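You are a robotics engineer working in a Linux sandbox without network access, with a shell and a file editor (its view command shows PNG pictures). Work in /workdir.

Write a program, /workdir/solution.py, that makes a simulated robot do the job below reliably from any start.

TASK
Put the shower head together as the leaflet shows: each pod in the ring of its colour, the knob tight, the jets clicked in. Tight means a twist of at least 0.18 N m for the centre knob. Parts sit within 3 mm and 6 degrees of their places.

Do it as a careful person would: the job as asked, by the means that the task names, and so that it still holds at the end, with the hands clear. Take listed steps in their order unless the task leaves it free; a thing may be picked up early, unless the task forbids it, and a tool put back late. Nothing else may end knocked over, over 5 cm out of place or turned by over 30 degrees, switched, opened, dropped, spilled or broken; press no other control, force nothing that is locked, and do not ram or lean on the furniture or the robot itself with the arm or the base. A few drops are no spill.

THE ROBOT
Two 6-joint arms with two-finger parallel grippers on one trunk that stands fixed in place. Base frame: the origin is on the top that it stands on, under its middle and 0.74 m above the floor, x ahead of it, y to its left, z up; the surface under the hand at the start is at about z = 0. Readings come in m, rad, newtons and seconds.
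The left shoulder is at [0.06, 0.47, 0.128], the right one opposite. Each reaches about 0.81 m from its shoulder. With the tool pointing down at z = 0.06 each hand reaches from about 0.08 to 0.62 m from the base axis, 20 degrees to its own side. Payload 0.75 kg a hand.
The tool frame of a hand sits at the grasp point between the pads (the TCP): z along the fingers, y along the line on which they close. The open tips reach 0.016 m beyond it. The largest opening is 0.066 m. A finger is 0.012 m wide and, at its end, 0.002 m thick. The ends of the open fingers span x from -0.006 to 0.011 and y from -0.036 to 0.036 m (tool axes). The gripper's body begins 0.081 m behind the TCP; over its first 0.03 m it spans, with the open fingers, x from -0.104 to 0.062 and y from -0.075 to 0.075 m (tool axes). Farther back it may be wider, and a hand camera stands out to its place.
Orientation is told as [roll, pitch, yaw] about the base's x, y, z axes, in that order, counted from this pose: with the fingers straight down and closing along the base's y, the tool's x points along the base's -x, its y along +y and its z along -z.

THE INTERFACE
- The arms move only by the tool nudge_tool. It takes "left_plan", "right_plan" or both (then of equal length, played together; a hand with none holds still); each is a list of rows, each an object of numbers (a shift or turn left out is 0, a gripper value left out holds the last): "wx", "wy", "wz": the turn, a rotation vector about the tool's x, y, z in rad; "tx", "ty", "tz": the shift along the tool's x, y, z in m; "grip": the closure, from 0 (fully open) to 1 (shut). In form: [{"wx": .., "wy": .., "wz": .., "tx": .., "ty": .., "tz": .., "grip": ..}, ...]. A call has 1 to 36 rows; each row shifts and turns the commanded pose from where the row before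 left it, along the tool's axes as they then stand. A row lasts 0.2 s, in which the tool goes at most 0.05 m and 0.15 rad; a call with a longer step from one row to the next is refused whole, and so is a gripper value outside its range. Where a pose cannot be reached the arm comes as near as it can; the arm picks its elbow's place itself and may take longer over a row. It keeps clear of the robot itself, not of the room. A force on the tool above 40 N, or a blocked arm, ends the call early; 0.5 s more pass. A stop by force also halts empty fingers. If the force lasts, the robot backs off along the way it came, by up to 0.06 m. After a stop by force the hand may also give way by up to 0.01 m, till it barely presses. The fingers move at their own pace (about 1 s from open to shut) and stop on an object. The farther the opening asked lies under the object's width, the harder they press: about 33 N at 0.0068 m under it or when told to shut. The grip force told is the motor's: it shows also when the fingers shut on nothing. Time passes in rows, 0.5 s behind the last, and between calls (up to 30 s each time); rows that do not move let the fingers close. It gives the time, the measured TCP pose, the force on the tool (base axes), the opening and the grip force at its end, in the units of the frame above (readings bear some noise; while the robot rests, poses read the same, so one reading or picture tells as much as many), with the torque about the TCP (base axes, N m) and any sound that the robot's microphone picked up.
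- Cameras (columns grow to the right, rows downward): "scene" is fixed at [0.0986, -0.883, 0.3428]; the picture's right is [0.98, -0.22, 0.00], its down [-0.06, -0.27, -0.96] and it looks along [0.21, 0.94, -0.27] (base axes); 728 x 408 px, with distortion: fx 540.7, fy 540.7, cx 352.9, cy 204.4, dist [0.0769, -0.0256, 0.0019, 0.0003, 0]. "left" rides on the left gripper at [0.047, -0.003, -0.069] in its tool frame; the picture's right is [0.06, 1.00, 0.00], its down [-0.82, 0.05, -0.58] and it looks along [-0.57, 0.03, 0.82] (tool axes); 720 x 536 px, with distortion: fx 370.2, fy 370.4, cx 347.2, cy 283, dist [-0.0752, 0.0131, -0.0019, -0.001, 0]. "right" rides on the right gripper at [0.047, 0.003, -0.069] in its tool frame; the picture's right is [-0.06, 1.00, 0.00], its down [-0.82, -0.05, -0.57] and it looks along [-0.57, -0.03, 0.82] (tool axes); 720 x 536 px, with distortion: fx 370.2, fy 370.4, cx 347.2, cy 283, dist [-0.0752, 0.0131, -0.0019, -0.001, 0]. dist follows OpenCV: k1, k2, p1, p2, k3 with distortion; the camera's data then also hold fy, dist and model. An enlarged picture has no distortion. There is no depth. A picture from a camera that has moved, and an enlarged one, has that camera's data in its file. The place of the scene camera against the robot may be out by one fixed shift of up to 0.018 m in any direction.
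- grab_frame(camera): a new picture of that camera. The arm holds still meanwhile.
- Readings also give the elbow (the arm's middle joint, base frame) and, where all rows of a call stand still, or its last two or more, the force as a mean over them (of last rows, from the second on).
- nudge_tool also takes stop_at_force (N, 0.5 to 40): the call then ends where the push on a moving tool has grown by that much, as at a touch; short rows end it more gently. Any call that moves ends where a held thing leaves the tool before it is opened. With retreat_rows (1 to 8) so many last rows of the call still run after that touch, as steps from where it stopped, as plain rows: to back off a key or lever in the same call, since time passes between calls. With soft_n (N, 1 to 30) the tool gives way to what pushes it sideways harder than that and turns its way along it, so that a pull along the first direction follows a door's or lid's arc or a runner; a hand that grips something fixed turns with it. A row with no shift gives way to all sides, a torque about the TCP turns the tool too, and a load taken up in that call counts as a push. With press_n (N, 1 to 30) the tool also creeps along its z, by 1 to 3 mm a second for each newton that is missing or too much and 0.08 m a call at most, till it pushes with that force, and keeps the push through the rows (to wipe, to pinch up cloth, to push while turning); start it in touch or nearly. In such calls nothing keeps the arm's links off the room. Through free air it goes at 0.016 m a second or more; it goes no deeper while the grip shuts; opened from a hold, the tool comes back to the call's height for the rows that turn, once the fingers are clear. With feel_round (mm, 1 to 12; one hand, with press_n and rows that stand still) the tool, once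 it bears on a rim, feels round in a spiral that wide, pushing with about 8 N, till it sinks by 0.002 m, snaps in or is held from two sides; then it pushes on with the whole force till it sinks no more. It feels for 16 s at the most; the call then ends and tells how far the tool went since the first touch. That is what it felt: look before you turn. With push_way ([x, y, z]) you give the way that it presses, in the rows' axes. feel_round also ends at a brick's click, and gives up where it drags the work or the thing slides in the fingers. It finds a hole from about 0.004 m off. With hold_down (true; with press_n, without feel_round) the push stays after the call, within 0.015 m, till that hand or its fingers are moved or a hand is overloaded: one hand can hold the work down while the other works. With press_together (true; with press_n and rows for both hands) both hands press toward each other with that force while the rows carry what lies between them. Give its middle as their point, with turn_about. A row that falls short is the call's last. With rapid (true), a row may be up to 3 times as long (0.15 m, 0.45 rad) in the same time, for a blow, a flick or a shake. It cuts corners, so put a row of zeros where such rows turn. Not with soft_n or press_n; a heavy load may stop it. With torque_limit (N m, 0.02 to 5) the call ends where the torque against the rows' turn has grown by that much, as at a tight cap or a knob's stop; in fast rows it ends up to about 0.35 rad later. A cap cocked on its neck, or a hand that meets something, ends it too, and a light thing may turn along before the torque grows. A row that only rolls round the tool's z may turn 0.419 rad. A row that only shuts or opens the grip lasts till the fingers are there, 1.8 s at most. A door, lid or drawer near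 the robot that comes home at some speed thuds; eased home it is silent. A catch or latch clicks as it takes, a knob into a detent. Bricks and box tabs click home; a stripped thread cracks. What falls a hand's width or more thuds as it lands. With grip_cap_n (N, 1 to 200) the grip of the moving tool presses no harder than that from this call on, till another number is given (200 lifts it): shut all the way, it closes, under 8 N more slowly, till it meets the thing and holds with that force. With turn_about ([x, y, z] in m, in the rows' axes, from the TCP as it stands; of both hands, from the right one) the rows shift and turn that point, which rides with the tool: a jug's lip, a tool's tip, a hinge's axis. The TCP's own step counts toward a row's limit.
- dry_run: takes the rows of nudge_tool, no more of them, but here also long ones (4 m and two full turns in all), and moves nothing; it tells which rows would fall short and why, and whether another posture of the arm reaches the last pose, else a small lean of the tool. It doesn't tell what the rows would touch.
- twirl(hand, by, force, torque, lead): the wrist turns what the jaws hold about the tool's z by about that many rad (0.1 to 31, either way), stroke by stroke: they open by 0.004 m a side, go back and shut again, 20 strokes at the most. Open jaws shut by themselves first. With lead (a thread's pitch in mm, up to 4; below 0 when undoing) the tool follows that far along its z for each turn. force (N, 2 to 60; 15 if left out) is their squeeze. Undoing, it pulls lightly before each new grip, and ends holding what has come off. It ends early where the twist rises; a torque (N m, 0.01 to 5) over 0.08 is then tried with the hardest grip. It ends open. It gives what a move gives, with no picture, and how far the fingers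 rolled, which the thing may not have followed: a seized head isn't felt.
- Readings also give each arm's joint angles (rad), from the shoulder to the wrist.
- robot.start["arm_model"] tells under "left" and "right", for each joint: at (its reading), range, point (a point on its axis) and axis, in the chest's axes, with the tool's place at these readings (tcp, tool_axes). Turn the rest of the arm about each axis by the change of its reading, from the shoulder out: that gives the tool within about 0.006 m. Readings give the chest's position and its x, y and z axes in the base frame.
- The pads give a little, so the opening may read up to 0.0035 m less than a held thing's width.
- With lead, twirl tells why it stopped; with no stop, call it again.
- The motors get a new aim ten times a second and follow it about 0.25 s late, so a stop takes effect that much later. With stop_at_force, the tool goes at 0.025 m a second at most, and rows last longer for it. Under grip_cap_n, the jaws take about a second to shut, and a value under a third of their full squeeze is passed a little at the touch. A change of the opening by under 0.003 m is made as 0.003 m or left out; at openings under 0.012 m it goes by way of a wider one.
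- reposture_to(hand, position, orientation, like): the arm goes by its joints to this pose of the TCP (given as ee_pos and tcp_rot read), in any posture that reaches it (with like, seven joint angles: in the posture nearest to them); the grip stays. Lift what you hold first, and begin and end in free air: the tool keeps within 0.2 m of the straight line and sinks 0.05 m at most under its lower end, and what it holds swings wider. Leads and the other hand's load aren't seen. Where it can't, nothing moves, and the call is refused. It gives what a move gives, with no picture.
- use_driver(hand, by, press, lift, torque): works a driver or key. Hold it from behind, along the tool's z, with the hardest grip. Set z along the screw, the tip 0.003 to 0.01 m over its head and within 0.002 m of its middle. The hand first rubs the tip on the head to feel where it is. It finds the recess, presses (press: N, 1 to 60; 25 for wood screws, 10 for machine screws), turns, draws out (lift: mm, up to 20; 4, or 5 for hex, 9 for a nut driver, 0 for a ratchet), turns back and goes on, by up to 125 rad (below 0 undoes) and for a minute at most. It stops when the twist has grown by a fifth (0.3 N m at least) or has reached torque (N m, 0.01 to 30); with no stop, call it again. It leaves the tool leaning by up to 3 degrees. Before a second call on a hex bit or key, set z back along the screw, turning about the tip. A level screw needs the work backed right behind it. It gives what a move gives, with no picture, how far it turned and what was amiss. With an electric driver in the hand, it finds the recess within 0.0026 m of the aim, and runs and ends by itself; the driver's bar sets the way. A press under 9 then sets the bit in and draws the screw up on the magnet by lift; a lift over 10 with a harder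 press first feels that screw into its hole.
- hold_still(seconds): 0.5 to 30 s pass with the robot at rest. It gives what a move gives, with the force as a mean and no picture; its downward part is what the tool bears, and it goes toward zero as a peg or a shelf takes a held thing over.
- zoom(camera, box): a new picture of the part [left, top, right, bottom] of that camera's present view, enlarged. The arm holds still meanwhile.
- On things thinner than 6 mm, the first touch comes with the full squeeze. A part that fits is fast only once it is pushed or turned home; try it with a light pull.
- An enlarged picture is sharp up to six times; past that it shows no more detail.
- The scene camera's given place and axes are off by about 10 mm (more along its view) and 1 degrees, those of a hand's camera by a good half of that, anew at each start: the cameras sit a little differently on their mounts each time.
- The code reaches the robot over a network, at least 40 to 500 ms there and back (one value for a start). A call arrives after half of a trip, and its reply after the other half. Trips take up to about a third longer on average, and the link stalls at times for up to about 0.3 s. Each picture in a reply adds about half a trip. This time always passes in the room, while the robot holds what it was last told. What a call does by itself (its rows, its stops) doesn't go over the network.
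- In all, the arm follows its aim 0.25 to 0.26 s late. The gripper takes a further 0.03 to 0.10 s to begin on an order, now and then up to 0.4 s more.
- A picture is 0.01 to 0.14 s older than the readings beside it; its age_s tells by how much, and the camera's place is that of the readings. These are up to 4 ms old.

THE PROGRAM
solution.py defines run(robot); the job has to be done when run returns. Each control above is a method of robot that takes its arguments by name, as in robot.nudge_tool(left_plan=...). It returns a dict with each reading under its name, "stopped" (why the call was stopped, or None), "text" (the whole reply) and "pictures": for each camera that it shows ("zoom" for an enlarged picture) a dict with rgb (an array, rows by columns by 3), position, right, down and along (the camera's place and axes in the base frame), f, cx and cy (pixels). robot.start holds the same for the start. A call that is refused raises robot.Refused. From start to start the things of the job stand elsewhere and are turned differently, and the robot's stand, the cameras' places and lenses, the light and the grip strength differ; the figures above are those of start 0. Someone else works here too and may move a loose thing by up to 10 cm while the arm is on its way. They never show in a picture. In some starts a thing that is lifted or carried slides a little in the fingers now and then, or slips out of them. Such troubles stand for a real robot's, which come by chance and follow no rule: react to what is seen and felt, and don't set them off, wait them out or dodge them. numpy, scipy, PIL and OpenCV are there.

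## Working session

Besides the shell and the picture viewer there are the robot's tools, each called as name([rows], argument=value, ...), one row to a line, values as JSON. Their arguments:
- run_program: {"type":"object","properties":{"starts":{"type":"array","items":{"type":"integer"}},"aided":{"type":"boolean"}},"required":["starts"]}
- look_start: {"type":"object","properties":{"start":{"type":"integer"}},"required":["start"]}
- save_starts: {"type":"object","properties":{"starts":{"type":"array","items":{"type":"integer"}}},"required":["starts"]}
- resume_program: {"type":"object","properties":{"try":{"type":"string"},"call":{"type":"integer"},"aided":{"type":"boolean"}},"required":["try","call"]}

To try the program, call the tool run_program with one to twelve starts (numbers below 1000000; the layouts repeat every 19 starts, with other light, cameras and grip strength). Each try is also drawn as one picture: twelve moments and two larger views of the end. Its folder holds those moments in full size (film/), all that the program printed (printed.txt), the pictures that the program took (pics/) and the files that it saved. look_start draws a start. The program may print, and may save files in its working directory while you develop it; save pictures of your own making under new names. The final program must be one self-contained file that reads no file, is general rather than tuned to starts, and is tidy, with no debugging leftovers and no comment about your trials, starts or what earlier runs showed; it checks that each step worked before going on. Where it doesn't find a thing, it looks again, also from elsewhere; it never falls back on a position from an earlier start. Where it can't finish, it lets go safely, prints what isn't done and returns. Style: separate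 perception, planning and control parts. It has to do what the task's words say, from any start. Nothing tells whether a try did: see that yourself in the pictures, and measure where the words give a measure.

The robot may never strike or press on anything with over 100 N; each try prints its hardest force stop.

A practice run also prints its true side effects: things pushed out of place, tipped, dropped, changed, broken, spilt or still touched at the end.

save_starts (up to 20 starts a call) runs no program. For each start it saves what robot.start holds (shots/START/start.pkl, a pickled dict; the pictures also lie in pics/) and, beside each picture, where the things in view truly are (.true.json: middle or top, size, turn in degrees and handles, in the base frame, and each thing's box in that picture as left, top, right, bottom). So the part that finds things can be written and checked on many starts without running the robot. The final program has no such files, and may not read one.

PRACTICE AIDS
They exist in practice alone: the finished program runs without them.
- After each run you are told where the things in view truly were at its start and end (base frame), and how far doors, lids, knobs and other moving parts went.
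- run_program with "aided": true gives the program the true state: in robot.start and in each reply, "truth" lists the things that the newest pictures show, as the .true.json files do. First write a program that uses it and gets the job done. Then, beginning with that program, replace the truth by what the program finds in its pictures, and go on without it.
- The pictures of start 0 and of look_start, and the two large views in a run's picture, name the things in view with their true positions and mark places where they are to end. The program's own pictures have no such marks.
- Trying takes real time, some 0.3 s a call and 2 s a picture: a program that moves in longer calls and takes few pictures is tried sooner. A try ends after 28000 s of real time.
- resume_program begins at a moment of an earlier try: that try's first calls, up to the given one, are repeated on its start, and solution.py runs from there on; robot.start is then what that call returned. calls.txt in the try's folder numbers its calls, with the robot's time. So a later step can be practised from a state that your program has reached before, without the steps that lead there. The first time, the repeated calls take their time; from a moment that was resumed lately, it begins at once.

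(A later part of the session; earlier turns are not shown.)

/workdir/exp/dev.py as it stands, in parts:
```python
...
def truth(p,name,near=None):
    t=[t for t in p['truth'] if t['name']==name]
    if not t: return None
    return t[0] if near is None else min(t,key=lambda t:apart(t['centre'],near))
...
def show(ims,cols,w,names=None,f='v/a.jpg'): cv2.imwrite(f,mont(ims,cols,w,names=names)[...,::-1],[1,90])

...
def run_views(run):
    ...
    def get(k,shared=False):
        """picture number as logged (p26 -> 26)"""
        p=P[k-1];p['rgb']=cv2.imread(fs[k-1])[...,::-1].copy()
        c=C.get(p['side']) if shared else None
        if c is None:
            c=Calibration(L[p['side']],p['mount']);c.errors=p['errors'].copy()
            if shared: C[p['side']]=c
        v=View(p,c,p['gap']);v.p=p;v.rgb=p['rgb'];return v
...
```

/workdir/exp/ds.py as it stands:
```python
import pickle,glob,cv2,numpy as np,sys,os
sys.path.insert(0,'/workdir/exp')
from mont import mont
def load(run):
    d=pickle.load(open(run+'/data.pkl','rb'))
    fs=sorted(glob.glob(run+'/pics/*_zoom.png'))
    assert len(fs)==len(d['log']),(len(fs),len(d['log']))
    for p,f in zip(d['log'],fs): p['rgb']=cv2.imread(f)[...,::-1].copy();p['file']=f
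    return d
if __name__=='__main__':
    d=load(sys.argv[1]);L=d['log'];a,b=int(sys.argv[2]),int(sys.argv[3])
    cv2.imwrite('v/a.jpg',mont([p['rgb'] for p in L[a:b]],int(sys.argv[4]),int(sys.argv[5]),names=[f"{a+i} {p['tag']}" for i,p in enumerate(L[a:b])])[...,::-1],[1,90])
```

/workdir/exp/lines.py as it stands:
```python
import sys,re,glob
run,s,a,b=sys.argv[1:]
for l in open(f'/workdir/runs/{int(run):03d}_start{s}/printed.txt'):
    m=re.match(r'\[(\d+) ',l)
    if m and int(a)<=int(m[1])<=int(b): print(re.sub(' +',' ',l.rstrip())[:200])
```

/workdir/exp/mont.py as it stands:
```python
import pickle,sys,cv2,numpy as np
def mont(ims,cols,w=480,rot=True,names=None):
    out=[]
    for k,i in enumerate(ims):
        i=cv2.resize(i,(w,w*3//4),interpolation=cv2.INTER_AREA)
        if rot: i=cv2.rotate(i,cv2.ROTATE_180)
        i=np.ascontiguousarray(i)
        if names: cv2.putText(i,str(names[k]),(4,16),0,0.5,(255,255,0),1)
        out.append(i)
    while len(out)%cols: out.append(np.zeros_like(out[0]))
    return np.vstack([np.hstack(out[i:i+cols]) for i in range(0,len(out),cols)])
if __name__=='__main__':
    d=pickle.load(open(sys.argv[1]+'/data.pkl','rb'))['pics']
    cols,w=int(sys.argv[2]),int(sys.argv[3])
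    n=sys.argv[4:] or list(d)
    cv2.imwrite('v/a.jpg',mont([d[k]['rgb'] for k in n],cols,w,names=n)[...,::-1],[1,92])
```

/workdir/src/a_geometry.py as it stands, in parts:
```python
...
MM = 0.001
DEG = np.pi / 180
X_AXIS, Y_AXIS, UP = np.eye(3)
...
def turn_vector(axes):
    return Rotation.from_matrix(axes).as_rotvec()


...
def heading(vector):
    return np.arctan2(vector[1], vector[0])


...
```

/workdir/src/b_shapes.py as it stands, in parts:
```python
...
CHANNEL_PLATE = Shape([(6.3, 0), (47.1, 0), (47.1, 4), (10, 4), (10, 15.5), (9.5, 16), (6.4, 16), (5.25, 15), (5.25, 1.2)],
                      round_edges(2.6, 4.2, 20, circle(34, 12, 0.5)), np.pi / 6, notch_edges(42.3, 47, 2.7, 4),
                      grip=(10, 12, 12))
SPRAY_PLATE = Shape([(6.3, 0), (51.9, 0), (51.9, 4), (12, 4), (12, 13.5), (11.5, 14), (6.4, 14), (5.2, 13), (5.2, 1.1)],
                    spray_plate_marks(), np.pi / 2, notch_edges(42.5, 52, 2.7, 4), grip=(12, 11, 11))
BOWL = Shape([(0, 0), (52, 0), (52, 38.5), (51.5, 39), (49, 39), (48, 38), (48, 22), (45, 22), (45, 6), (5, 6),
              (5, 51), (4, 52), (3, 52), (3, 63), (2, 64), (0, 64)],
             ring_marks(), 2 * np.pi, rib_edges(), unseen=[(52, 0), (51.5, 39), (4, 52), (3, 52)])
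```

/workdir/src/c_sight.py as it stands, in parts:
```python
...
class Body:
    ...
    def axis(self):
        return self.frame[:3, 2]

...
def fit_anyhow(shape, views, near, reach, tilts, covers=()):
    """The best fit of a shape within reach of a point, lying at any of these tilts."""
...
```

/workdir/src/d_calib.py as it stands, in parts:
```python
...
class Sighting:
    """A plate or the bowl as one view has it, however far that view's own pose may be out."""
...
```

```bash
cd /workdir && grep -n -E "adjust|sight|stock|errand|hover|SETBACK|inspect" runs/018_start12/printed.txt | cut -c1-220 | head -70; cat > exp/u2.py <<'E'
exec(open('/workdir/exp/dev.py').read())
ims=[];names=[]
for s,ks in((12,(152,153,154,155)),(17,(136,137,138,139))):
    g=run_views(f'runs/018_start{s}')
    for k in ks:
        v=g(k);ims.append(v.rgb);names.append(f'{s} p{k} {v.p["side"]}')
show(ims,4,450,names)
E
python exp/u2.py
```

```text
1:[57 p26] sight right [0.91 0.92 0.89 0.89 0.92 0.89 0.91 0.91] 8
2:[70 p32] sight right [0.7  0.76 0.77 0.76 0.75 0.74] 6
3:[70 p32] adjust [0.11 0.12 0.1  0.11 0.13 0.11 0.12 0.1  0.23 0.17 0.16 0.13 0.15 0.2 ] [410.57 -71.41  13.8 ] 0.22350323116093465 -0.20509585709404543 
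5:[87 p40] sight left [0.82 0.88 0.85 0.88 0.85 0.87 0.85 0.87] 8
6:[96 p44] sight left [0.7  0.73 0.73 0.7 ] 4
7:[96 p44] adjust [0.13 0.13 0.1  0.11 0.13 0.13 0.11 0.09 0.22 0.18 0.17 0.13 0.15 0.2  0.11 0.15 0.17 0.12 0.14 0.14 0.11 0.11 0.16 0.19 0.21 0.19] [413.12 -73.9   12.2 ] 0.04275078733547653 -0.6902477051208082 
9:[96 p44] stock spray plate 0.66*(375,-254)
10:[96 p44] stock flow limiter 0.59*(280,-156)
11:[96 p44] stock brown pod 0.45*(197,92) 0.11(351,76)
12:[96 p44] stock channel plate 0.69*(436,216)
13:[96 p44] stock rotor 0.54*(343,82)
14:[96 p44] stock jet 0.70*(313,1) 0.69*(270,-302) 0.64*(271,-257) 0.50*(309,-413)
15:[96 p44] stock white pod 0.49*(181,156) 0.17(530,-291)
16:[96 p44] stock centre knob 0.47*(302,-346) 0.33(427,-18) 0.16(363,-104)
17:[96 p44] stock black pod 0.67*(201,194) 0.23(396,-21) 0.18(354,-108) 0.12(351,-46)
19:[101 p46] inspect right flow limiter score 0.89 col 0.91 [ 280.57 -156.58   20.22] tilt 0.3 | truth off [-2.43 -2.58  0.22] tilt 0 bear 0.0
20:[101 p46] errand right SEAT merit -0.2 open 28 psi 0 slant 0 t=1409
21:[103 p47]   hover 0.03 [4. 4. 0.]
22:[103 p47] SETBACK it is no longer where it was
23:[110 p49] inspect right flow limiter score 0.22 col 0.00 [ 265.41 -172.4    32.68] tilt 61.0 | truth off [-72.59  10.6   12.68] tilt 0 bear 11.0
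24:[148 p67] stock spray plate 0.64*(375,-255)
25:[148 p67] stock flow limiter 0.60*(335,-186)
26:[148 p67] stock brown pod 0.56*(197,91)
27:[148 p67] stock channel plate 0.68*(436,216)
28:[148 p67] stock rotor 0.52*(343,82)
29:[148 p67] stock jet 0.74*(313,1) 0.67*(271,-302) 0.65*(271,-257) 0.39*(310,-413)
30:[148 p67] stock white pod 0.59*(181,156) 0.33(546,-300)
31:[148 p67] stock centre knob 0.50*(302,-346) 0.47(354,-54) 0.24(196,195) 0.20(409,-15)
32:[148 p67] stock black pod 0.53(356,-65) 0.52*(200,194) 0.14(383,-22) 0.14(365,-111)
33:[152 p69] inspect right flow limiter score 0.85 col 0.93 [ 335.29 -185.71   20.73] tilt 0.2 | truth off [-2.71 -2.71  0.73] tilt 0 bear 0.6
34:[152 p69] errand right SEAT merit -0.2 open 28 psi 0 slant 0 t=1537
35:[154 p70]   hover 0.67 [-0.2 -0.4  0. ]
50:[181 p76] inspect left white pod score 0.85 col 0.72 [181.74 156.54   7.58] tilt 0.3 | truth off [ 1.74 -0.46 -0.42] tilt 0 bear -1.4
51:[181 p76] errand right SEAT merit -4.2 open 36 psi 20 slant 20 t=1637
52:[184 p77]   hover 0.51 [-1.8 -0.2  0. ]
67:[212 p84] inspect right black pod score 0.16 col 0.44 [372.08 -57.93  20.99] tilt 117.7 | truth off [ 173.08 -252.93   12.99] tilt 0 bear -4.1
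68:[217 p86] inspect left black pod score 0.89 col 0.87 [201.14 194.51   7.83] tilt 0.2 | truth off [ 2.14 -0.49 -0.17] tilt 0 bear -0.5
69:[217 p86] errand left to [170.    15.     8.17] tilt 0 merit -1.2 open 36 psi 0 slant 0 t=1753
70:[219 p87]   hover 0.60 [ 0.2 -0.4  0. ]
80:[241 p91] inspect right black pod score 0.87 col 0.80 [169.4   11.12   9.43] tilt 0.1 | truth off [-1.6  -1.88  1.43] tilt 0 bear 1.2
81:[241 p91] errand right SEAT merit -1.3 open 36 psi 10 slant 10 t=1821
82:[243 p92]   hover 0.66 [ 0.2 -0.6  0. ]
98:[272 p98] inspect left brown pod score 0.92 col 0.86 [197.74  92.37   7.69] tilt 0.2 | truth off [ 0.74 -0.63 -0.31] tilt 0 bear -0.8
99:[272 p98] errand right SEAT merit -2.2 open 36 psi 10 slant 10 t=1915
100:[275 p99]   hover 0.61 [-1.6 -1.4  0. ]
115:[305 p106] inspect left channel plate score 0.83 col 0.88 [436.71 216.92  19.42] tilt 0.1 | truth off [ 2.71 -4.08 -0.58] tilt 0 bear -1.2
116:[305 p106] errand left to [140.   90.    8.5] tilt 0 merit -4.9 open 34 psi 0 slant 0 t=2014
117:[307 p107]   hover 0.57 [-0.2  0.2  0. ]
127:[330 p112] inspect left channel plate score 0.78 col 0.96 [140.04  88.23   8.08] tilt 0.2 | truth off [0.04 0.23 0.08] tilt 0 bear -0.6
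128:[330 p112] errand right SEAT merit -1.0 open 34 psi 0 slant 0 t=2080
129:[333 p113]   hover 0.21 [-0.4 -2.   0. ]
130:[333 p113] SETBACK it is no longer where it was
131:[343 p116] inspect left channel plate score 0.81 col 0.86 [140.34  88.19   7.42] tilt 0.2 | truth off [ 0.34  0.19 -0.58] tilt 0 bear -1.2
132:[343 p116] errand right SEAT merit -1.0 open 34 psi 0 slant 0 t=2113
133:[346 p117]   hover 0.18 [-0.2 -1.6  0. ]
134:[346 p117] SETBACK it is no longer where it was
135:[356 p120] inspect left channel plate score 0.83 col 0.89 [140.36  88.11   7.61] tilt 0.2 | truth off [ 0.36  0.11 -0.39] tilt 0 bear -1.0
136:[356 p120] errand left to [140.   90.    8.5] tilt 0 merit -2.8 open 34 psi 0 slant 0 t=2146
137:[358 p121]   hover 0.58 [0. 0. 0.]
147:[381 p126] inspect left channel plate score 0.82 col 0.86 [140.87  89.66   7.53] tilt 0.2 | truth off [ 0.87  0.66 -0.47] tilt 0 bear -1.1
148:[381 p126] errand right SEAT merit -1.0 open 34 psi 0 slant 0 t=2206
149:[384 p127]   hover 0.18 [-0.4 -2.   0. ]
150:[384 p127] SETBACK it is no longer where it was
151:[394 p130] inspect left channel plate score 0.80 col 0.86 [141.07  89.69   7.47] tilt 0.1 | truth off [ 1.07  0.69 -0.53] tilt 0 bear -1.1
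152:[394 p130] errand right SEAT merit -1.0 open 34 psi 0 slant 0 t=2236
153:[397 p131]   hover 0.16 [-0.2 -1.6  0. ]
154:[397 p131] SETBACK it is no longer where it was
155:[407 p134] inspect left channel plate score 0.78 col 0.86 [140.92  89.72   7.24] tilt 0.2 | truth off [ 0.92  0.72 -0.76] tilt 0 bear -1.4
156:[407 p134] errand left to [140.   90.    8.5] tilt 0 merit -2.8 open 34 psi 0 slant 0 t=2267
157:[409 p135]   hover 0.60 [0. 0. 0.]
```

View /workdir/v/a.jpg

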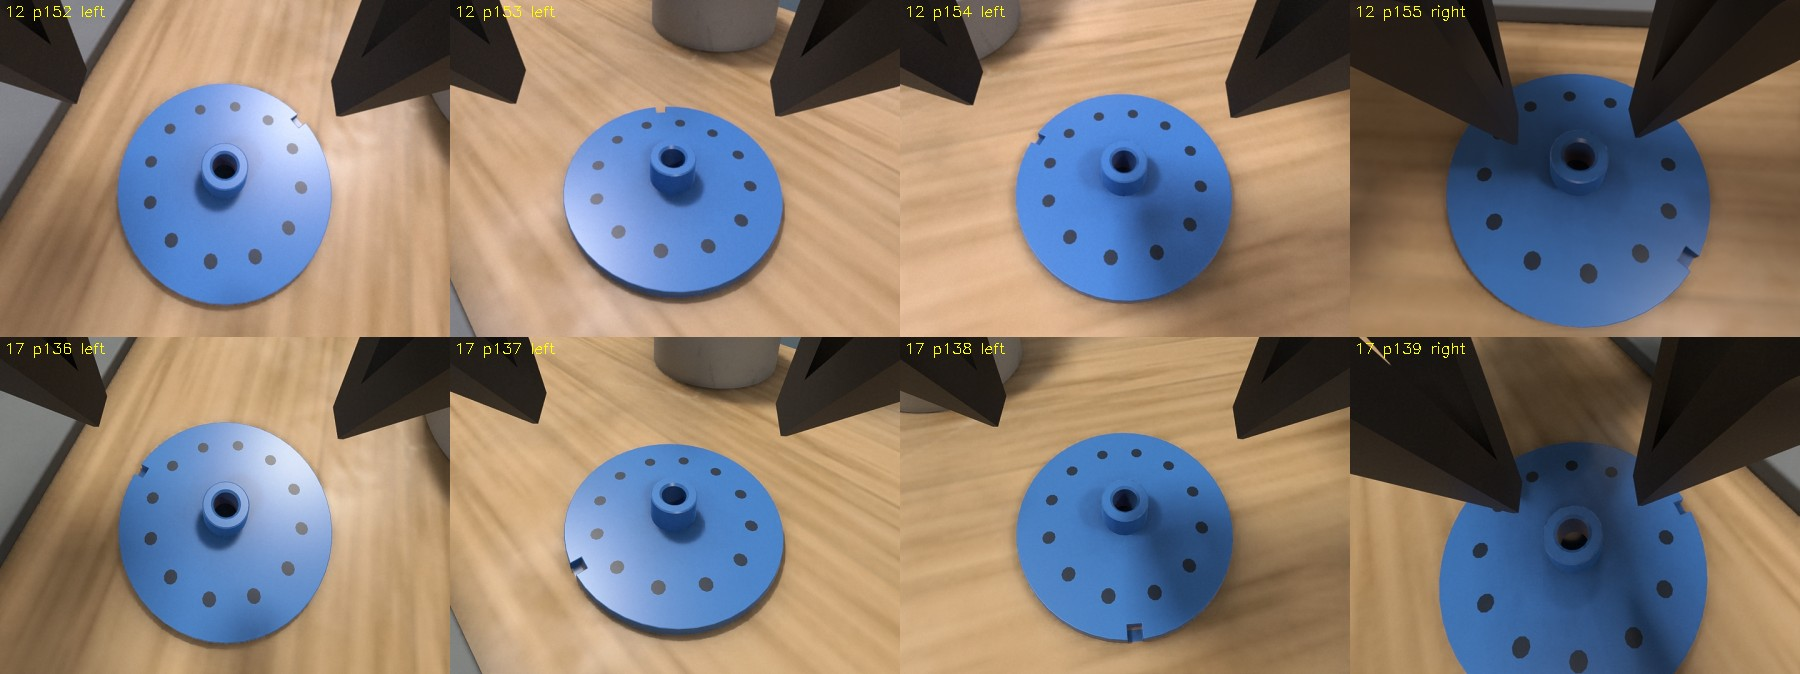

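```bash
cd /workdir && cat > exp/u2.py <<'E'
exec(open('/workdir/exp/dev.py').read())
for s,ks in((12,(152,153,154,155)),(17,(136,137,138,139))):
    g=run_views(f'runs/018_start{s}')
    V=[g(k) for k in ks]
    t=truth(V[0].p,'channel plate')
    b=fit_anyhow(CHANNEL_PLATE,V[:3],np.array(t['centre']),0.016,(0,12))
    h=fit_anyhow(CHANNEL_PLATE,V[3:],b.middle,0.006,(0,))
    print(s,t['centre'],b.middle/MM,b.score,h.middle/MM,h.score,turn_vector(h.frame[:3,:3]@b.frame[:3,:3].T)/DEG, V[3].joints)
E
python exp/u2.py; grep -h -E "hover" runs/018_start*/printed.txt | awk '{print $4}' | sort -n | uniq -c | tr '\n' ';'
```

```text
12 [0.14, 0.088, 0.008] [140.13  88.67   7.51] 0.79475915 [138.74  86.79   8.67] 0.6057417 [-0.5  -1.12  0.36] [1.43 1.06 0.61 0.   1.45 1.35]
17 [0.141, 0.088, 0.008] [140.62  88.49   6.72] 0.85132855 [139.03  86.69   9.3 ] 0.8660403 [-0.09  0.55  0.26] [1.41 1.07 0.57 0.04 1.47 0.29]
      1 0.03;      1 0.09;      3 0.10;      5 0.11;      2 0.16;      1 0.17;      2 0.18;      3 0.19;      1 0.21;      1 0.25;      2 0.27;      1 0.37;      1 0.40;      4 0.49;      2 0.51;      1 0.52;      2 0.53;      3 0.54;      2 0.55;      3 0.56;      7 0.57;      5 0.58;      5 0.59;     10 0.60;      7 0.61;     13 0.62;      9 0.63;      3 0.64;      5 0.65;      7 0.66;      5 0.67;      5 0.68;      1 0.71;
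```

```bash
cd /workdir && cat exp/ds.py; for d in runs/*; do echo -n "$d:$(ls $d/pics 2>/dev/null | wc -l) "; done; echo; ls runs/017_start0 runs/007_start0 | head -40; ls shots 2>/dev/null | head -30
```

```text
import pickle,glob,cv2,numpy as np,sys,os
sys.path.insert(0,'/workdir/exp')
from mont import mont
def load(run):
    d=pickle.load(open(run+'/data.pkl','rb'))
    fs=sorted(glob.glob(run+'/pics/*_zoom.png'))
    assert len(fs)==len(d['log']),(len(fs),len(d['log']))
    for p,f in zip(d['log'],fs): p['rgb']=cv2.imread(f)[...,::-1].copy();p['file']=f
    return d
if __name__=='__main__':
    d=load(sys.argv[1]);L=d['log'];a,b=int(sys.argv[2]),int(sys.argv[3])
    cv2.imwrite('v/a.jpg',mont([p['rgb'] for p in L[a:b]],int(sys.argv[4]),int(sys.argv[5]),names=[f"{a+i} {p['tag']}" for i,p in enumerate(L[a:b])])[...,::-1],[1,90])
runs/002_start0:1 runs/003_start0:0 runs/004_start0:0 runs/004_start3:0 runs/005_start3:0 runs/006_start14:0 runs/007_start0:0 runs/007_start1:0 runs/007_start11:0 runs/007_start13:0 runs/007_start15:0 runs/007_start16:0 runs/007_start2:0 runs/007_start3:0 runs/007_start5:0 runs/007_start9:0 runs/008_start0:0 runs/008_start4:0 runs/009_start4:0 runs/010_start4:0 runs/011_start4:0 runs/012_start0:0 runs/012_start4:0 runs/012_start7:0 runs/013_start4:0 runs/013_start7:0 runs/014_start4:0 runs/014_start7:0 runs/015_start4:0 runs/015_start7:0 runs/016_start4:0 runs/017_start0:0 runs/017_start1:0 runs/017_start11:0 runs/017_start3:0 runs/017_start5:0 runs/017_start9:0 runs/018_start10:94 runs/018_start12:344 runs/018_start13:490 runs/018_start14:64 runs/018_start15:336 runs/018_start16:322 runs/018_start17:312 runs/018_start18:508 runs/018_start2:340 runs/018_start6:114 runs/018_start7:68 runs/018_start8:342 
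runs/007_start0:
calls.txt
data.pkl
film.png
printed.txt
solution.py

runs/017_start0:
calls.txt
film.png
printed.txt
solution.py
start.pkl
state150.pkl
state178.pkl
state208.pkl
state263.pkl
state329.pkl
state386.pkl
state421.pkl
state450.pkl
state531.pkl
state558.pkl
state572.pkl
state603.pkl
state618.pkl
state648.pkl
state667.pkl
state696.pkl
state96.pkl
views.pkl
0
1
10
11
12
13
14
15
16
17
18
2
3
4
5
6
7
8
9
```

```bash
cd /workdir && python exp/lines.py 18 2 380 440; echo -------; python exp/lines.py 18 13 385 460
```

```text
[381 p109] inspect right spray plate score 0.64 col 0.90 [ 354.53 -243.19 18.82] tilt 0.4 | truth off [-6.47 -3.19 -0.18] tilt 0 bear 1.4
[381 p109] errand right SEAT merit -1.4 open 38 psi 0 slant 0 t=2348
[383 p110] hover 0.27 [-0.4 0. 0. ]
[385 p110] line_up [1.53 1.08 0.16] yaw -0.13 elbow 1.72
[386 p110] line_up [ 0.39 -0.57 -0.92] yaw 0.03 elbow 1.73
[389 p110] closed in [ 0.91 -0.43 0.69]
[390 p110] gap 22.0 24.0 30.3 [ 0.06 -0.74 -0.47]
[393 p111] in hand 0.84 [ 3.53 0. 17.03] -> [ 2.78 0.62 18.02] axis [ -0.06 -0. -57.3 ] -> [ -0.13 0.11 -57.3 ]
[395 p111] line_up [1.76 1.25 0.09] yaw -0.04 elbow 0.81
[396 p111] line_up [-0.17 0.58 -1.47] yaw 0.19 elbow 0.82
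[397 p112] in hand 0.83 [ 2.78 0.62 18.02] -> [ 2.8 0.61 18.05] axis [ -0.13 0.11 -57.3 ] -> [ -0.11 0.11 -57.3 ]
[398 p112] sunk [ 0.42 0.89 11.09] [-0.1, 0.1, 3.9]
[399 p112] sunk [-0.28 1.04 3.81] [-0.3, -1.9, 4.9]
[400 p112] sunk [-0.11 1.19 1.57] [-0.9, -2.8, 15.5]
[401 p112] pushed [-0.27 1.16 1.36] [1.0, 0.1, 7.6]
[408 p114] bowl 0.39 [ 0.54 0.37 -0.3 ] -2.81 heading -4.21
[408 p114] seat check spray plate score 0.73 col 0.87 [410.53 -74.22 59.32] tilt 3.3 | truth off [-4.47 -4.22 -1.68] tilt 4
[408 p114] off seat [0.54 0.48 3.83] 3.55
[408 p114] SETBACK it is not seen in its seat
[414 p117] inspect right spray plate score 0.58 col 0.69 [410.72 -74.58 58.53] tilt 3.6 | truth off [-4.28 -4.58 -2.47] tilt 4 bear -0.7
[414 p117] errand right SEAT merit -1.4 open 38 psi 0 slant 4 t=2467
[416 p118] hover 0.40 [0.4 0.6 0. ]
[418 p118] line_up [0.63 1.68 1.01] yaw -0.02 elbow 0.87
[419 p118] line_up [ 0.95 -0.26 -0.86] yaw -0.15 elbow 0.88
[421 p118] closed in [ 0.57 -0.22 0.73]
[422 p118] gap 22.9 24.0 30.1 [ 1.39 0.46 -0.37]
[425 p119] in hand 0.84 [ 3.68 0. 17.07] -> [ 3.77 0.66 16.77] axis [ -0.32 0. -57.29] -> [ -0.38 -0.29 -57.29]
[427 p119] line_up [ 0.08 1.38 -1.54] yaw 0.07 elbow 0.82
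[428 p119] line_up [ 1.11 -0.01 0.57] yaw -0.04 elbow 0.82
[429 p119] line_up [ 0.62 -0.09 -0.81] yaw 0.07 elbow 0.82
[430 p120] in hand 0.83 [ 3.77 0.66 16.77] -> [ 3.76 0.67 16.73] axis [ -0.38 -0.29 -57.29] -> [ -0.38 -0.26 -57.29]
[431 p120] sunk [ 0.46 -0.08 9.06] [1.4, 2.3, 1.8]
[432 p120] sunk [0.64 0.27 1.87] [0.0, 0.8, 0.4]
[433 p120] sunk [0.9 0.4 0.34] [0.5, -0.2, 2.3]
[434 p120] pushed [ 0.9 0.5 -0.46] [0.5, 0.6, 10.4]
-------
[385 p153] sunk [-0.18 -0.04 0.85] [0.8, -0.4, 4.5]
[386 p153] pushed [-0.19 -0.16 0.89] [-0.5, 1.8, 5.9]
[394 p155] inspect right brown pod score 0.85 col 0.88 [173.3 18.31 5.7 ] tilt 0.5 | truth off [12.3 2.31 -2.3 ] tilt 0 bear 0.5
[394 p155] errand right SEAT merit -1.4 open 36 psi 10 slant 10 t=2402
[396 p156] hover 0.61 [-0.2 -0.6 0. ]
[398 p156] line_up [-0.21 1. 1.32] yaw -0.08 elbow 0.85
[401 p156] closed in [-0.01 1.25 1.13]
[402 p156] gap 20.5 22.0 32.6 [-0.52 0.14 -0.86]
[405 p157] in hand 0.86 [ 3.01 0. 15.17] -> [ 2.54 -0.61 16.37] axis [ 9.76 0. -56.46] -> [ 9.66 -0.79 -56.47]
[407 p157] line_up [-0.1 1.03 1.02] yaw 0.07 elbow 1.02
[408 p157] line_up [1.22 1.14 1.28] yaw 0.08 elbow 1.01
[409 p157] line_up [0.43 0.8 0.32] yaw -0.08 elbow 1.02
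[410 p158] in hand 0.91 [ 2.54 -0.61 16.37] -> [ 2.61 -0.6 16.28] axis [ 9.66 -0.79 -56.47] -> [ 9.55 -0.8 -56.49]
[411 p158] sunk [0.88 1.18 4.51] [-1.4, -1.4, 6.7]
[412 p158] sunk [ 1.25 1.06 -0.49] [-1.8, -0.6, 8.6]
[413 p158] pushed [ 0.67 0.46 -0.65] [-1.3, -1.5, 8.7]
[420 p160] bowl 0.47 [ 0.44 0.77 -0.07] 1.09 heading 1.62
[420 p160] seat check brown pod score 0.47 col 0.90 [ 429.9 -145.12 25.17] tilt 4.2 | truth off [13.9 2.88 -0.83] tilt 0
[420 p160] off seat [ 1. -0.95 2.06] 4.10
[420 p160] SETBACK it is not seen in its seat
[424 p162] inspect right brown pod score 0.83 col 0.83 [ 429.26 -144.69 23.44] tilt 1.1 | truth off [13.26 3.31 -2.56] tilt 0 bear 0.1
[428 p164] bowl 0.47 [ 0.06 -0.03 0.39] -0.05 heading 1.57
[428 p164] seat check brown pod score 0.35 col 0.87 [ 429.11 -146. 25.92] tilt 1.2 | truth off [13.11 2. -0.08] tilt 0
[428 p164] off seat [-0.26 -1.39 2.4 ] 0.95
[428 p164] SETBACK it is not seen in its seat
[432 p166] inspect right brown pod score 0.80 col 0.81 [ 429.41 -144.59 23.45] tilt 0.4 | truth off [13.41 3.41 -2.55] tilt 0 bear -0.3
[436 p168] bowl 0.68 [-0.16 -0.15 -0.04] 0.02 heading 1.59
[436 p168] seat check brown pod score 0.75 col 0.97 [ 429.65 -144.73 23.44] tilt 0.6 | truth off [13.65 3.27 -2.56] tilt 0
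[436 p168] off seat [ 0.67 0.08 -0.04] 0.65
[436 p168] ===== channel plate t=2530 clock=1320.1
[443 p171] inspect left channel plate score 0.83 col 0.90 [383.72 195.7 16.99] tilt 0.2 | truth off [ 5.72 3.7 -3.01] tilt 0 bear 0.8
[443 p171] errand left to [154.99 29.99 5.42] tilt 0 merit -3.8 open 34 psi 0 slant 0 t=2545
[445 p172] hover 0.49 [-0.2 0. 0. ]
[447 p172] line_up [ 0.6 -0.83 -0.27] yaw 0.16 elbow 1.50
[449 p172] closed in [ 0.81 -1.02 1.37]
[450 p172] gap 18.8 20.0 33.5 [ 0.4 -0.82 0.67]
[453 p173] in hand 0.84 [ 3.98 0. 16.17] -> [ 4.33 -0.1 16.11] axis [ -0.21 0. -57.3 ] -> [ -0.02 0.07 -57.3 ]
[455 p173] line_up [-0.06 -1.82 0.4 ] yaw -0.06 elbow 1.39
[456 p173] line_up [-0.13 -0.16 0.36] yaw 0.09 elbow 1.40
[457 p174] in hand 0.83 [ 4.33 -0.1 16.11] -> [ 4.35 -0.09 16.11] axis [ -0.02 0.07 -57.3 ] -> [ -0.08 0.07 -57.3 ]
[458 p174] sunk [ 0.03 -0.49 0.84] [0.7, -0.3, 7.9]
[459 p174] pushed [-0.14 -0.12 0.88] [-0.6, -0.1, 3.4]
```

```bash
cd /workdir && for s in 2 8 13 15 18; do echo "start $s"; grep -E "   bowl|adjust" runs/018_start$s/printed.txt | sed 's/  */ /g; s/adjust \[[^]]*\]/adjust/' | cut -c1-100 | head -14; done; cat > exp/u2.py <<'E'
exec(open('/workdir/exp/dev.py').read())
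ims=[];names=[]
for s,ks in((13,(159,160,163,164,167,168)),(2,(113,114))):
    g=run_views(f'runs/018_start{s}')
    for k in ks:
        v=g(k);ims.append(v.rgb);names.append(f'{s} p{k} {v.p["side"]} age {v.p.get("age_s")}');print(k,v.joints)
show(ims,4,480,names)
E
python exp/u2.py
```

```text
start 2
[71 p32] adjust [402.57 -67.09 12.09] 0.16116214418532118 -0.4221657027766006 
[97 p44] adjust [410.47 -74.37 10.01] 0.3487176238753666 -0.998848527633733 
[140 p54] bowl 0.68 [-0.42 -0.35 -0.26] -0.34 heading -1.34
[172 p61] bowl 0.66 [-0.42 -0.37 -0.04] -0.12 heading -1.46
[226 p73] bowl 0.53 [ 0.06 -0.31 0.43] -0.04 heading -1.50
[255 p80] bowl 0.57 [0.35 0.33 0.29] -0.43 heading -1.93
[316 p94] bowl 0.64 [-0.21 -0.33 -0.6 ] 0.26 heading -1.66
[375 p106] bowl 0.66 [ 0.32 0.52 -0.33] 0.26 heading -1.40
[408 p114] bowl 0.39 [ 0.54 0.37 -0.3 ] -2.81 heading -4.21
[441 p122] bowl 0.51 [ 0.49 0.12 -0.19] -0.44 heading -1.84
[474 p129] bowl 0.68 [-0.12 0.54 0.35] 0.39 heading -0.92
[534 p131] bowl 0.74 [-0.49 -0.36 0.2 ] -0.32 heading -1.23
[563 p138] bowl 0.85 [-0.17 -0.78 -0.14] -0.40 heading -1.64
[575 p140] bowl 0.86 [0.13 0.07 0.11] 0.08 heading -1.55
start 8
[70 p32] adjust [415.01 -70.34 12.61] 0.4167785638613296 -0.4043481386274869 
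[95 p44] adjust [416.3 -72.04 10.2 ] 0.338243994063182 -0.341209610390193 
[126 p51] bowl 0.71 [ 0.06 0.3 -0.2 ] -0.10 heading -0.44
[183 p63] bowl 0.71 [0.65 0.33 0.06] 0.25 heading -0.19
[215 p70] bowl 0.70 [-0.11 0.06 0.03] -0.30 heading -0.49
[338 p94] bowl 0.69 [-0.44 -0.83 0.2 ] -0.44 heading -0.93
[399 p108] bowl 0.72 [ 0.07 0.33 -0.25] 0.31 heading -0.61
[431 p115] bowl 0.71 [ 0.01 -0.02 -0.23] -0.22 heading -0.83
[465 p123] bowl 0.55 [0.1 0.01 0.26] 2.34 heading 1.51
[493 p130] bowl 0.86 [ 0.03 0.26 -0.36] 0.18 heading -1.67
[554 p132] bowl 0.89 [ 0.49 -0.61 0.04] -0.18 heading -1.85
[583 p139] bowl 0.89 [0.72 0.95 0.07] 0.63 heading -1.22
[598 p141] bowl 0.90 [ 0.16 -0.21 0.1 ] -0.02 heading -1.24
[629 p148] bowl 0.88 [-0.43 -0.1 0.05] 0.16 heading -1.07
start 13
[70 p32] adjust [ 427.61 -116.11 10. ] 0.32778016780055835 1.0754783535043275 
[95 p44] adjust [ 428.05 -116.54 9.52] 0.3016134018477528 1.0930082573613742 
[126 p51] bowl 0.68 [-0.81 -0.44 -0.28] -0.21 heading 0.88
[160 p58] bowl 0.66 [-0.1 0.1 0.05] 0.07 heading 0.95
[363 p147] bowl 0.53 [ 0.75 0.37 -0.23] -0.42 heading 0.53
[420 p160] bowl 0.47 [ 0.44 0.77 -0.07] 1.09 heading 1.62
[428 p164] bowl 0.47 [ 0.06 -0.03 0.39] -0.05 heading 1.57
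[436 p168] bowl 0.68 [-0.16 -0.15 -0.04] 0.02 heading 1.59
[497 p182] bowl 0.58 [ 0.04 -0.44 -0.45] -0.96 heading 0.63
[528 p189] bowl 0.51 [-0.8 -0.79 0.53] 0.70 heading 1.33
[560 p197] bowl 0.56 [-0.19 0.33 -0.06] -1.48 heading -0.16
[589 p204] bowl 0.46 [ 0.69 -0.1 0.45] -0.51 heading 1.29
[654 p206] bowl 0.50 [ 0.17 -1.01 -0.13] -0.78 heading 0.50
[686 p213] bowl 0.50 [-0.21 -0.07 0.07] 0.06 heading 0.56
start 15
[71 p32] adjust [416.7 -69.76 11.3 ] 0.21994509942318824 -0.055316203124272566 
[96 p44] adjust [419.34 -71.69 12.75] 0.05362387101506378 -0.2852686000600933 
[149 p56] bowl 0.70 [-0.07 0.04 -0.23] -0.01 heading -0.29
[179 p63] bowl 0.67 [ 0.12 -0.26 0.21] 0.10 heading -0.19
[238 p78] bowl 0.68 [-0.1 0.3 -0.23] -0.22 heading -0.42
[270 p85] bowl 0.61 [-0.06 -0.54 0.16] -0.42 heading -0.83
[331 p99] bowl 0.61 [ 0.08 0.56 -0.24] 0.16 heading -0.67
[389 p111] bowl 0.67 [ 0.24 -0.08 -0.12] -0.22 heading -0.89
[419 p119] bowl 0.53 [ 0.36 0.12 -0.17] 1.95 heading 1.06
[452 p126] bowl 0.75 [ 0.27 -0.29 -0.14] -0.21 heading -0.45
[515 p128] bowl 0.86 [ 0.19 -0.57 0.16] -0.36 heading -0.81
[542 p135] bowl 0.84 [-0.17 -0.01 -0.08] 0.02 heading -0.79
[555 p137] bowl 0.85 [0.11 0. 0.2 ] -0.02 heading -0.80
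[584 p144] bowl 0.78 [ 0.16 0.18 -0.06] 0.04 heading -0.77
start 18
[71 p32] adjust [ 415.4 -124.81 13.56] 0.37159522735400696 -0.49209181778062694 
[97 p44] adjust [ 413.51 -123.34 10.73] 0.2414959313242888 -0.147299548546524 
[128 p51] bowl 0.74 [-0. 0.04 0.14] -0.04 heading -0.18
[155 p58] bowl 0.73 [ 0.01 -0.18 0.08] -0.10 heading -0.28
[386 p154] bowl 0.70 [ 0.33 0.27 -0.18] -0.14 heading -0.42
[414 p161] bowl 0.69 [ 0.44 0.47 -0.07] 0.79 heading 0.37
[476 p175] bowl 0.71 [-0.04 0.05 -0.06] -0.08 heading 0.29
[507 p182] bowl 0.77 [ 0.04 0.14 -0.08] 0.03 heading 0.32
[553 p193] bowl 0.51 [ 0.46 -0.54 -0.42] 1.72 heading 2.05
[580 p200] bowl 0.76 [ 0.18 -0.09 0.32] 0.16 heading 0.53
[637 p202] bowl 0.90 [ 0.2 -0.27 -0.3 ] -0.67 heading -0.14
[665 p209] bowl 0.87 [ 0.38 -0.25 0.46] -0.04 heading -0.18
[678 p211] bowl 0.91 [-0.45 -0.13 0.07] 0.05 heading -0.13
[707 p219] bowl 0.90 [0.43 0.11 0.16] -0.13 heading -0.26
159 [ 0.74  0.74  0.84  0.01  1.61 -0.84]
160 [ 0.55  1.05  0.35  0.39  1.99 -1.97]
163 [ 0.75  0.72  0.86  0.    1.6  -0.57]
164 [ 0.55  1.05  0.37  0.4   1.99 -1.97]
167 [ 0.75  0.72  0.86 -0.01  1.59 -0.3 ]
168 [ 0.97  0.45  1.36 -0.44  1.17  1.11]
113 [ 0.86  0.86  0.63  0.03  1.58 -1.01]
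114 [ 0.95  0.65  1.01 -0.21  1.27  0.95]
```

View /workdir/v/a.jpg

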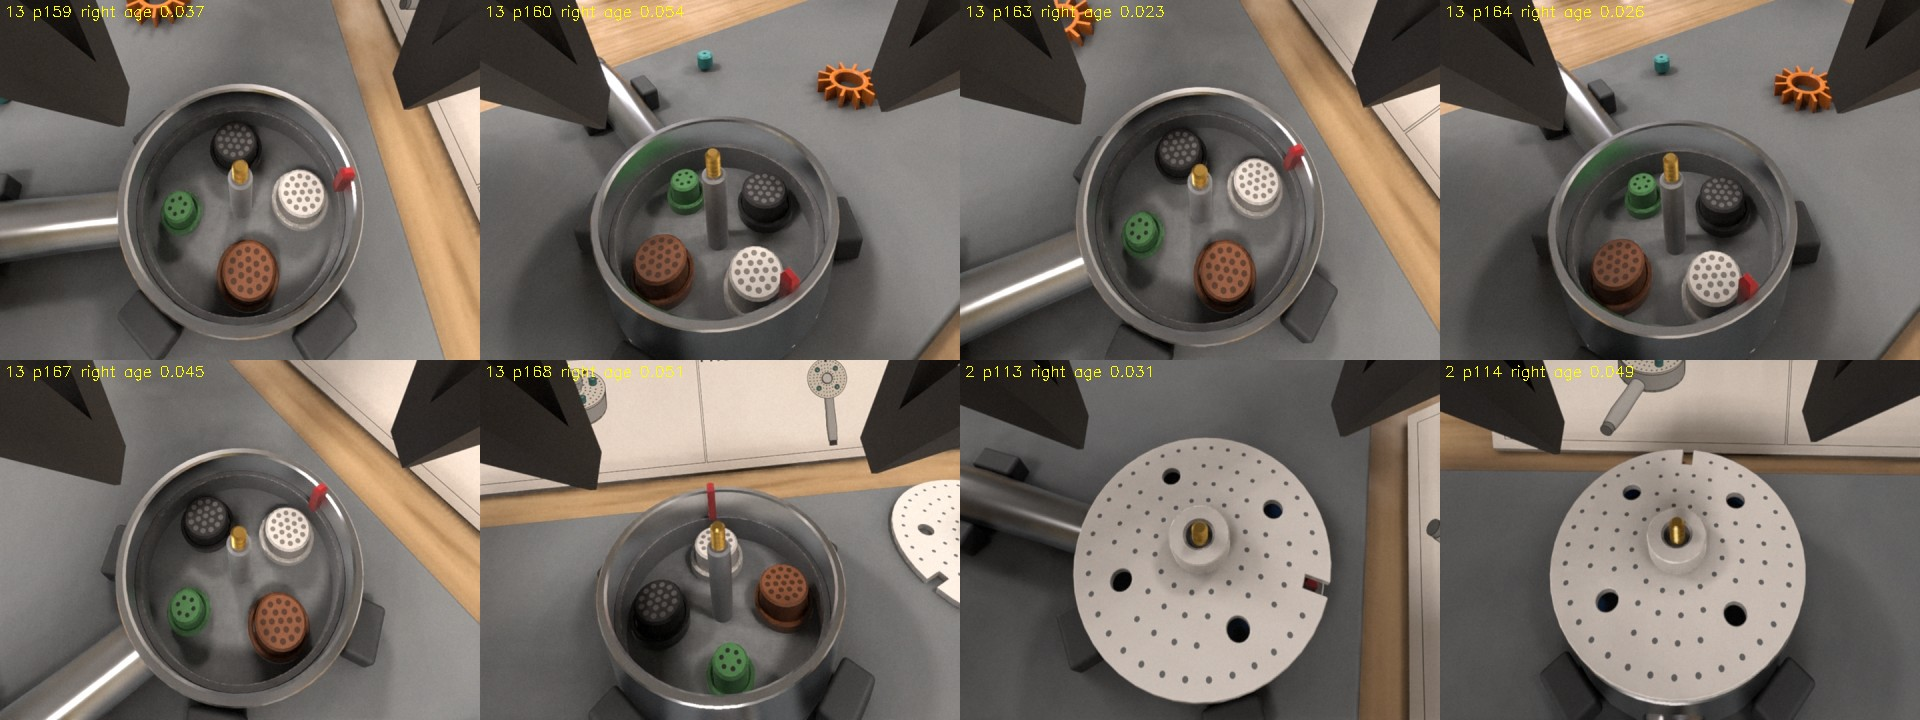

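```bash
cd /workdir && grep -A1 -E "adjust" runs/018_start13/printed.txt | cut -c1-250;  cat > exp/u3.py <<'E'
exec(open('/workdir/exp/dev.py').read())
import sys
s=int(sys.argv[1])
g=run_views(f'runs/018_start{s}')
txt=open(f'runs/018_start{s}/printed.txt').read()
ks=[int(k) for k in re.findall(r'p(\d+)\]    bowl',txt)]
m=re.findall(r'adjust \[[^]]*\] \[([^]]*)\]',txt)[-1];c=np.array(m.split(),float)*MM
sp=int(re.search(r'p(\d+)\] ===== centre knob',txt)[1]);ch=int(re.search(r'p(\d+)\] ===== rotor',txt)[1])
for k in ks[:13]:
  for j in (k-1,k):
    v=g(j)
    shape,z=(SPRAY_PLATE,46) if k>=sp else (CHANNEL_PLATE,30) if k>=ch else (BOWL,32)
    b=Sighting(shape,v,c+UP*z*MM,0.008).body
    print(j,z,'%.2f'%b.score,(b.middle-c-UP*z*MM)/MM,b.axis[:2]/DEG,'%.2f'%(heading(b.frame[:3,0])/DEG),v.joints)
E
(python exp/u3.py 13 > /tmp/a13 & python exp/u3.py 2 > /tmp/a2; wait); cat /tmp/a13; echo; cat /tmp/a2
```

```text
[70 p32] adjust [0.29 0.18 0.2  0.23 0.13 0.17 0.19 0.48 0.22 0.36 0.22 0.45 0.35] [ 427.61 -116.11   10.  ] 0.32778016780055835 1.0754783535043275 
   [ 0.    0.43 -0.18  1.39 -4.4   1.45 -2.79  3.37  0.01 -0.09 -0.02  0.07]
--
[95 p44] adjust [0.28 0.19 0.19 0.22 0.13 0.17 0.19 0.47 0.23 0.36 0.22 0.45 0.35 0.15 0.11 0.25 0.16 0.13 0.17 0.12 0.14 0.24 0.26 0.21 0.27] [ 428.05 -116.54    9.52] 0.3016134018477528 1.0930082573613742 
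   [ 2.62 -0.06  0.43 -4.34 -0.47  2.65 -0.09 -0.35 -0.3   0.59  0.79  0.17]
50 32 0.73 [-0.59 -0.24 -0.55] [0.34 0.01] 0.89 [ 0.77  0.69  0.92 -0.05  1.56  0.5 ]
51 32 0.68 [-0.84 -0.37 -0.2 ] [0.27 0.38] 0.95 [ 1.01  0.8   0.82 -0.45  1.7   1.79]
57 32 0.67 [-0.73 -0.27  0.02] [0.39 0.07] 0.91 [ 0.76  0.69  0.92 -0.04  1.57  0.22]
58 32 0.65 [-1.04 -0.08 -0.01] [0.3  0.38] 1.01 [ 1.01  0.8   0.82 -0.46  1.71  1.79]
146 32 0.67 [-0.13  0.28 -0.6 ] [0.52 0.3 ] 1.14 [ 0.74  0.76  0.79  0.02  1.65 -1.37]
147 32 0.62 [-0.08 -0.67 -0.13] [0.2  0.36] 0.98 [ 0.76  0.32  1.57 -0.02  0.87 -0.05]
159 32 0.66 [ 0.42  0.99 -0.64] [0.47 0.21] 1.59 [ 0.74  0.74  0.84  0.01  1.61 -0.84]
160 32 0.60 [-1.42 -1.34  0.61] [ 0.28 -0.13] 1.46 [ 0.55  1.05  0.35  0.39  1.99 -1.97]
163 32 0.65 [ 0.47  0.9  -0.12] [0.4  0.22] 1.62 [ 0.75  0.72  0.86  0.    1.6  -0.57]
164 32 0.60 [-1.32 -0.98  0.63] [ 0.27 -0.13] 1.55 [ 0.55  1.05  0.37  0.4   1.99 -1.97]
167 32 0.66 [ 0.34  0.78 -0.18] [0.37 0.2 ] 1.67 [ 0.75  0.72  0.86 -0.01  1.59 -0.3 ]
168 32 0.62 [0.1  0.73 0.02] [0.16 0.38] 1.60 [ 0.97  0.45  1.36 -0.44  1.17  1.11]
181 30 0.26 [ 2.23 -3.8  18.18] [-9.38 -2.88] -30.68 [ 0.74  0.75  0.81  0.02  1.63 -1.1 ]
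182 30 0.69 [-0.22 -0.36  0.07] [0.21 0.33] 1.36 [ 0.87  0.55  1.15 -0.22  1.35  0.91]
188 30 0.29 [-0.42 -0.66 10.15] [-2.62 -8.74] -117.71 [ 0.75  0.7   0.91 -0.01  1.56 -0.31]
189 30 0.23 [-0.24 -0.02  5.05] [12.56 -5.1 ] 95.23 [ 0.66  1.    0.39  0.18  1.96 -2.18]
196 46 0.82 [-0.66 -0.02 -0.24] [ 0.35 -0.03] 1.84 [ 0.79  0.7   0.89 -0.07  1.6   1.05]
197 46 0.82 [-1.12 -0.19 -0.19] [0.22 0.47] 1.59 [ 1.11  0.54  1.35 -0.71  1.28  1.61]
203 46 0.71 [-0.08 -0.29  0.08] [0.15 0.4 ] 1.34 [ 0.75  0.31  1.57 -0.01  0.88 -0.05]
204 46 0.69 [-0.03  0.52  0.5 ] [0.06 0.05] 1.53 [ 0.52  0.59  1.18  0.42  1.35 -1.43]
205 46 0.73 [ 0.36 -0.64  0.36] [ 0.16 -0.06] 0.64 [ 0.52  0.85  0.73  0.41  1.74 -1.82]
206 46 0.75 [ 0.17 -1.35 -0.06] [0.11 0.23] 0.54 [ 0.6   0.4   1.45  0.32  1.03 -0.87]
212 46 0.75 [ 0.02 -1.29 -0.17] [0.42 0.32] 0.66 [ 0.74  0.72  0.86 -0.    1.59 -0.57]
213 46 0.72 [ 0.38 -0.71  0.39] [ 0.17 -0.05] 0.75 [ 0.52  0.85  0.73  0.41  1.74 -1.82]
214 46 0.73 [-0.02 -1.53 -0.12] [0.47 0.23] 0.66 [ 0.76  0.7   0.9  -0.03  1.57 -0.03]
215 46 0.70 [ 0.08 -1.15  0.03] [0.1  0.07] 0.75 [ 0.52  0.58  1.18  0.43  1.34 -1.44]

53 32 0.70 [-0.27 -0.26 -0.07] [0.27 0.42] -1.36 [ 0.86  0.82  0.7  -0.05  1.53  0.82]
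54 32 0.67 [-0.43 -0.05 -0.03] [0.19 0.13] -1.39 [ 1.07  1.09  0.29 -0.44  1.9   1.96]
60 32 0.67 [-0.63 -0.55  0.04] [0.34 0.31] -1.47 [ 0.87  0.82  0.71 -0.07  1.56  1.36]
61 32 0.63 [-0.94 -0.57 -0.2 ] [0.16 0.08] -1.45 [ 1.18  0.94  0.65 -0.64  1.69  1.89]
72 32 0.66 [-0.75 -0.86 -0.22] [0.04 0.59] -1.78 [ 0.86  0.88  0.61  0.04  1.61 -1.27]
73 32 0.59 [-0.01 -0.39  0.17] [0.36 0.53] -1.69 [ 0.85  0.42  1.42 -0.01  0.81  0.03]
79 32 0.63 [-0.4  -0.5   0.25] [0.15 0.56] -1.98 [ 0.85  0.86  0.62  0.02  1.57 -0.75]
80 32 0.58 [ 0.16 -0.52  0.27] [0.26 0.52] -2.03 [ 0.92  0.43  1.41 -0.18  0.84  0.44]
93 30 0.25 [-3.77  2.15 15.03] [-0.76 -9.02] -126.42 [ 0.87  0.81  0.73 -0.06  1.55  1.35]
94 30 0.28 [ 0.77 -1.59 12.57] [ 5.11 -8.24] -3.45 [ 0.86  0.88  0.59  0.04  1.63 -1.53]
105 30 0.32 [-1.51 -1.12 10.03] [-3.16 -8.38] 119.07 [ 0.85  0.83  0.69 -0.01  1.53  0.04]
106 30 0.24 [-0.84  4.2  10.19] [-13.05   2.6 ] -87.11 [ 0.98  0.92  0.54 -0.25  1.72  1.96]
113 30 0.26 [ 1.37 -4.83 35.26] [-3.4   0.15] 81.67 [ 0.86  0.86  0.63  0.03  1.58 -1.01]
114 30 0.26 [-8.12  0.11 33.59] [-4.39  0.64] -7.87 [ 0.95  0.65  1.01 -0.21  1.27  0.95]
121 46 0.83 [ 0.47 -0.65  0.24] [0.28 0.66] -1.39 [ 0.85  0.84  0.67 -0.01  1.54  0.03]
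122 46 0.83 [ 0.75 -0.33  0.13] [-0.07  0.33] -1.38 [ 0.76  1.    0.39  0.23  1.79 -1.84]
128 46 0.71 [0.34 0.27 0.33] [0.23 0.54] -0.79 [ 0.72  0.49  1.32  0.31  0.94 -0.76]
129 46 0.71 [ 0.5  -0.13  0.14] [0.04 0.4 ] -0.78 [ 0.65  0.95  0.55  0.43  1.68 -1.69]
130 46 0.71 [-0.1  -0.35  0.21] [0.07 0.38] -1.17 [ 0.65  0.94  0.56  0.43  1.68 -1.69]
131 46 0.73 [-0.03  0.14  0.24] [0.22 0.51] -1.18 [ 0.72  0.49  1.31  0.31  0.95 -0.76]
137 46 0.72 [-0.11 -1.11  0.19] [ 0.37 -0.01] -1.66 [ 0.88  0.83  0.69 -0.06  1.61  2.14]
138 46 0.73 [-0.3  -0.97  0.07] [-0.12  0.32] -1.65 [ 0.86  0.88  0.59  0.04  1.63 -1.79]
139 46 0.73 [-0.14 -0.97  0.19] [-0.11  0.18] -1.60 [ 0.87  0.89  0.59  0.03  1.65 -2.04]
140 46 0.69 [-0.03 -1.06  0.49] [0.11 0.53] -1.47 [ 0.65  0.67  1.04  0.43  1.27 -1.31]
146 46 0.71 [ 0.68 -0.25  0.18] [0.45 0.55] -1.12 [ 0.86  0.82  0.69 -0.04  1.54  0.57]
147 46 0.72 [ 0.8  -0.42 -0.14] [ 0.28 -0.11] -1.14 [ 0.88  0.85  0.65 -0.04  1.65  2.67]
```

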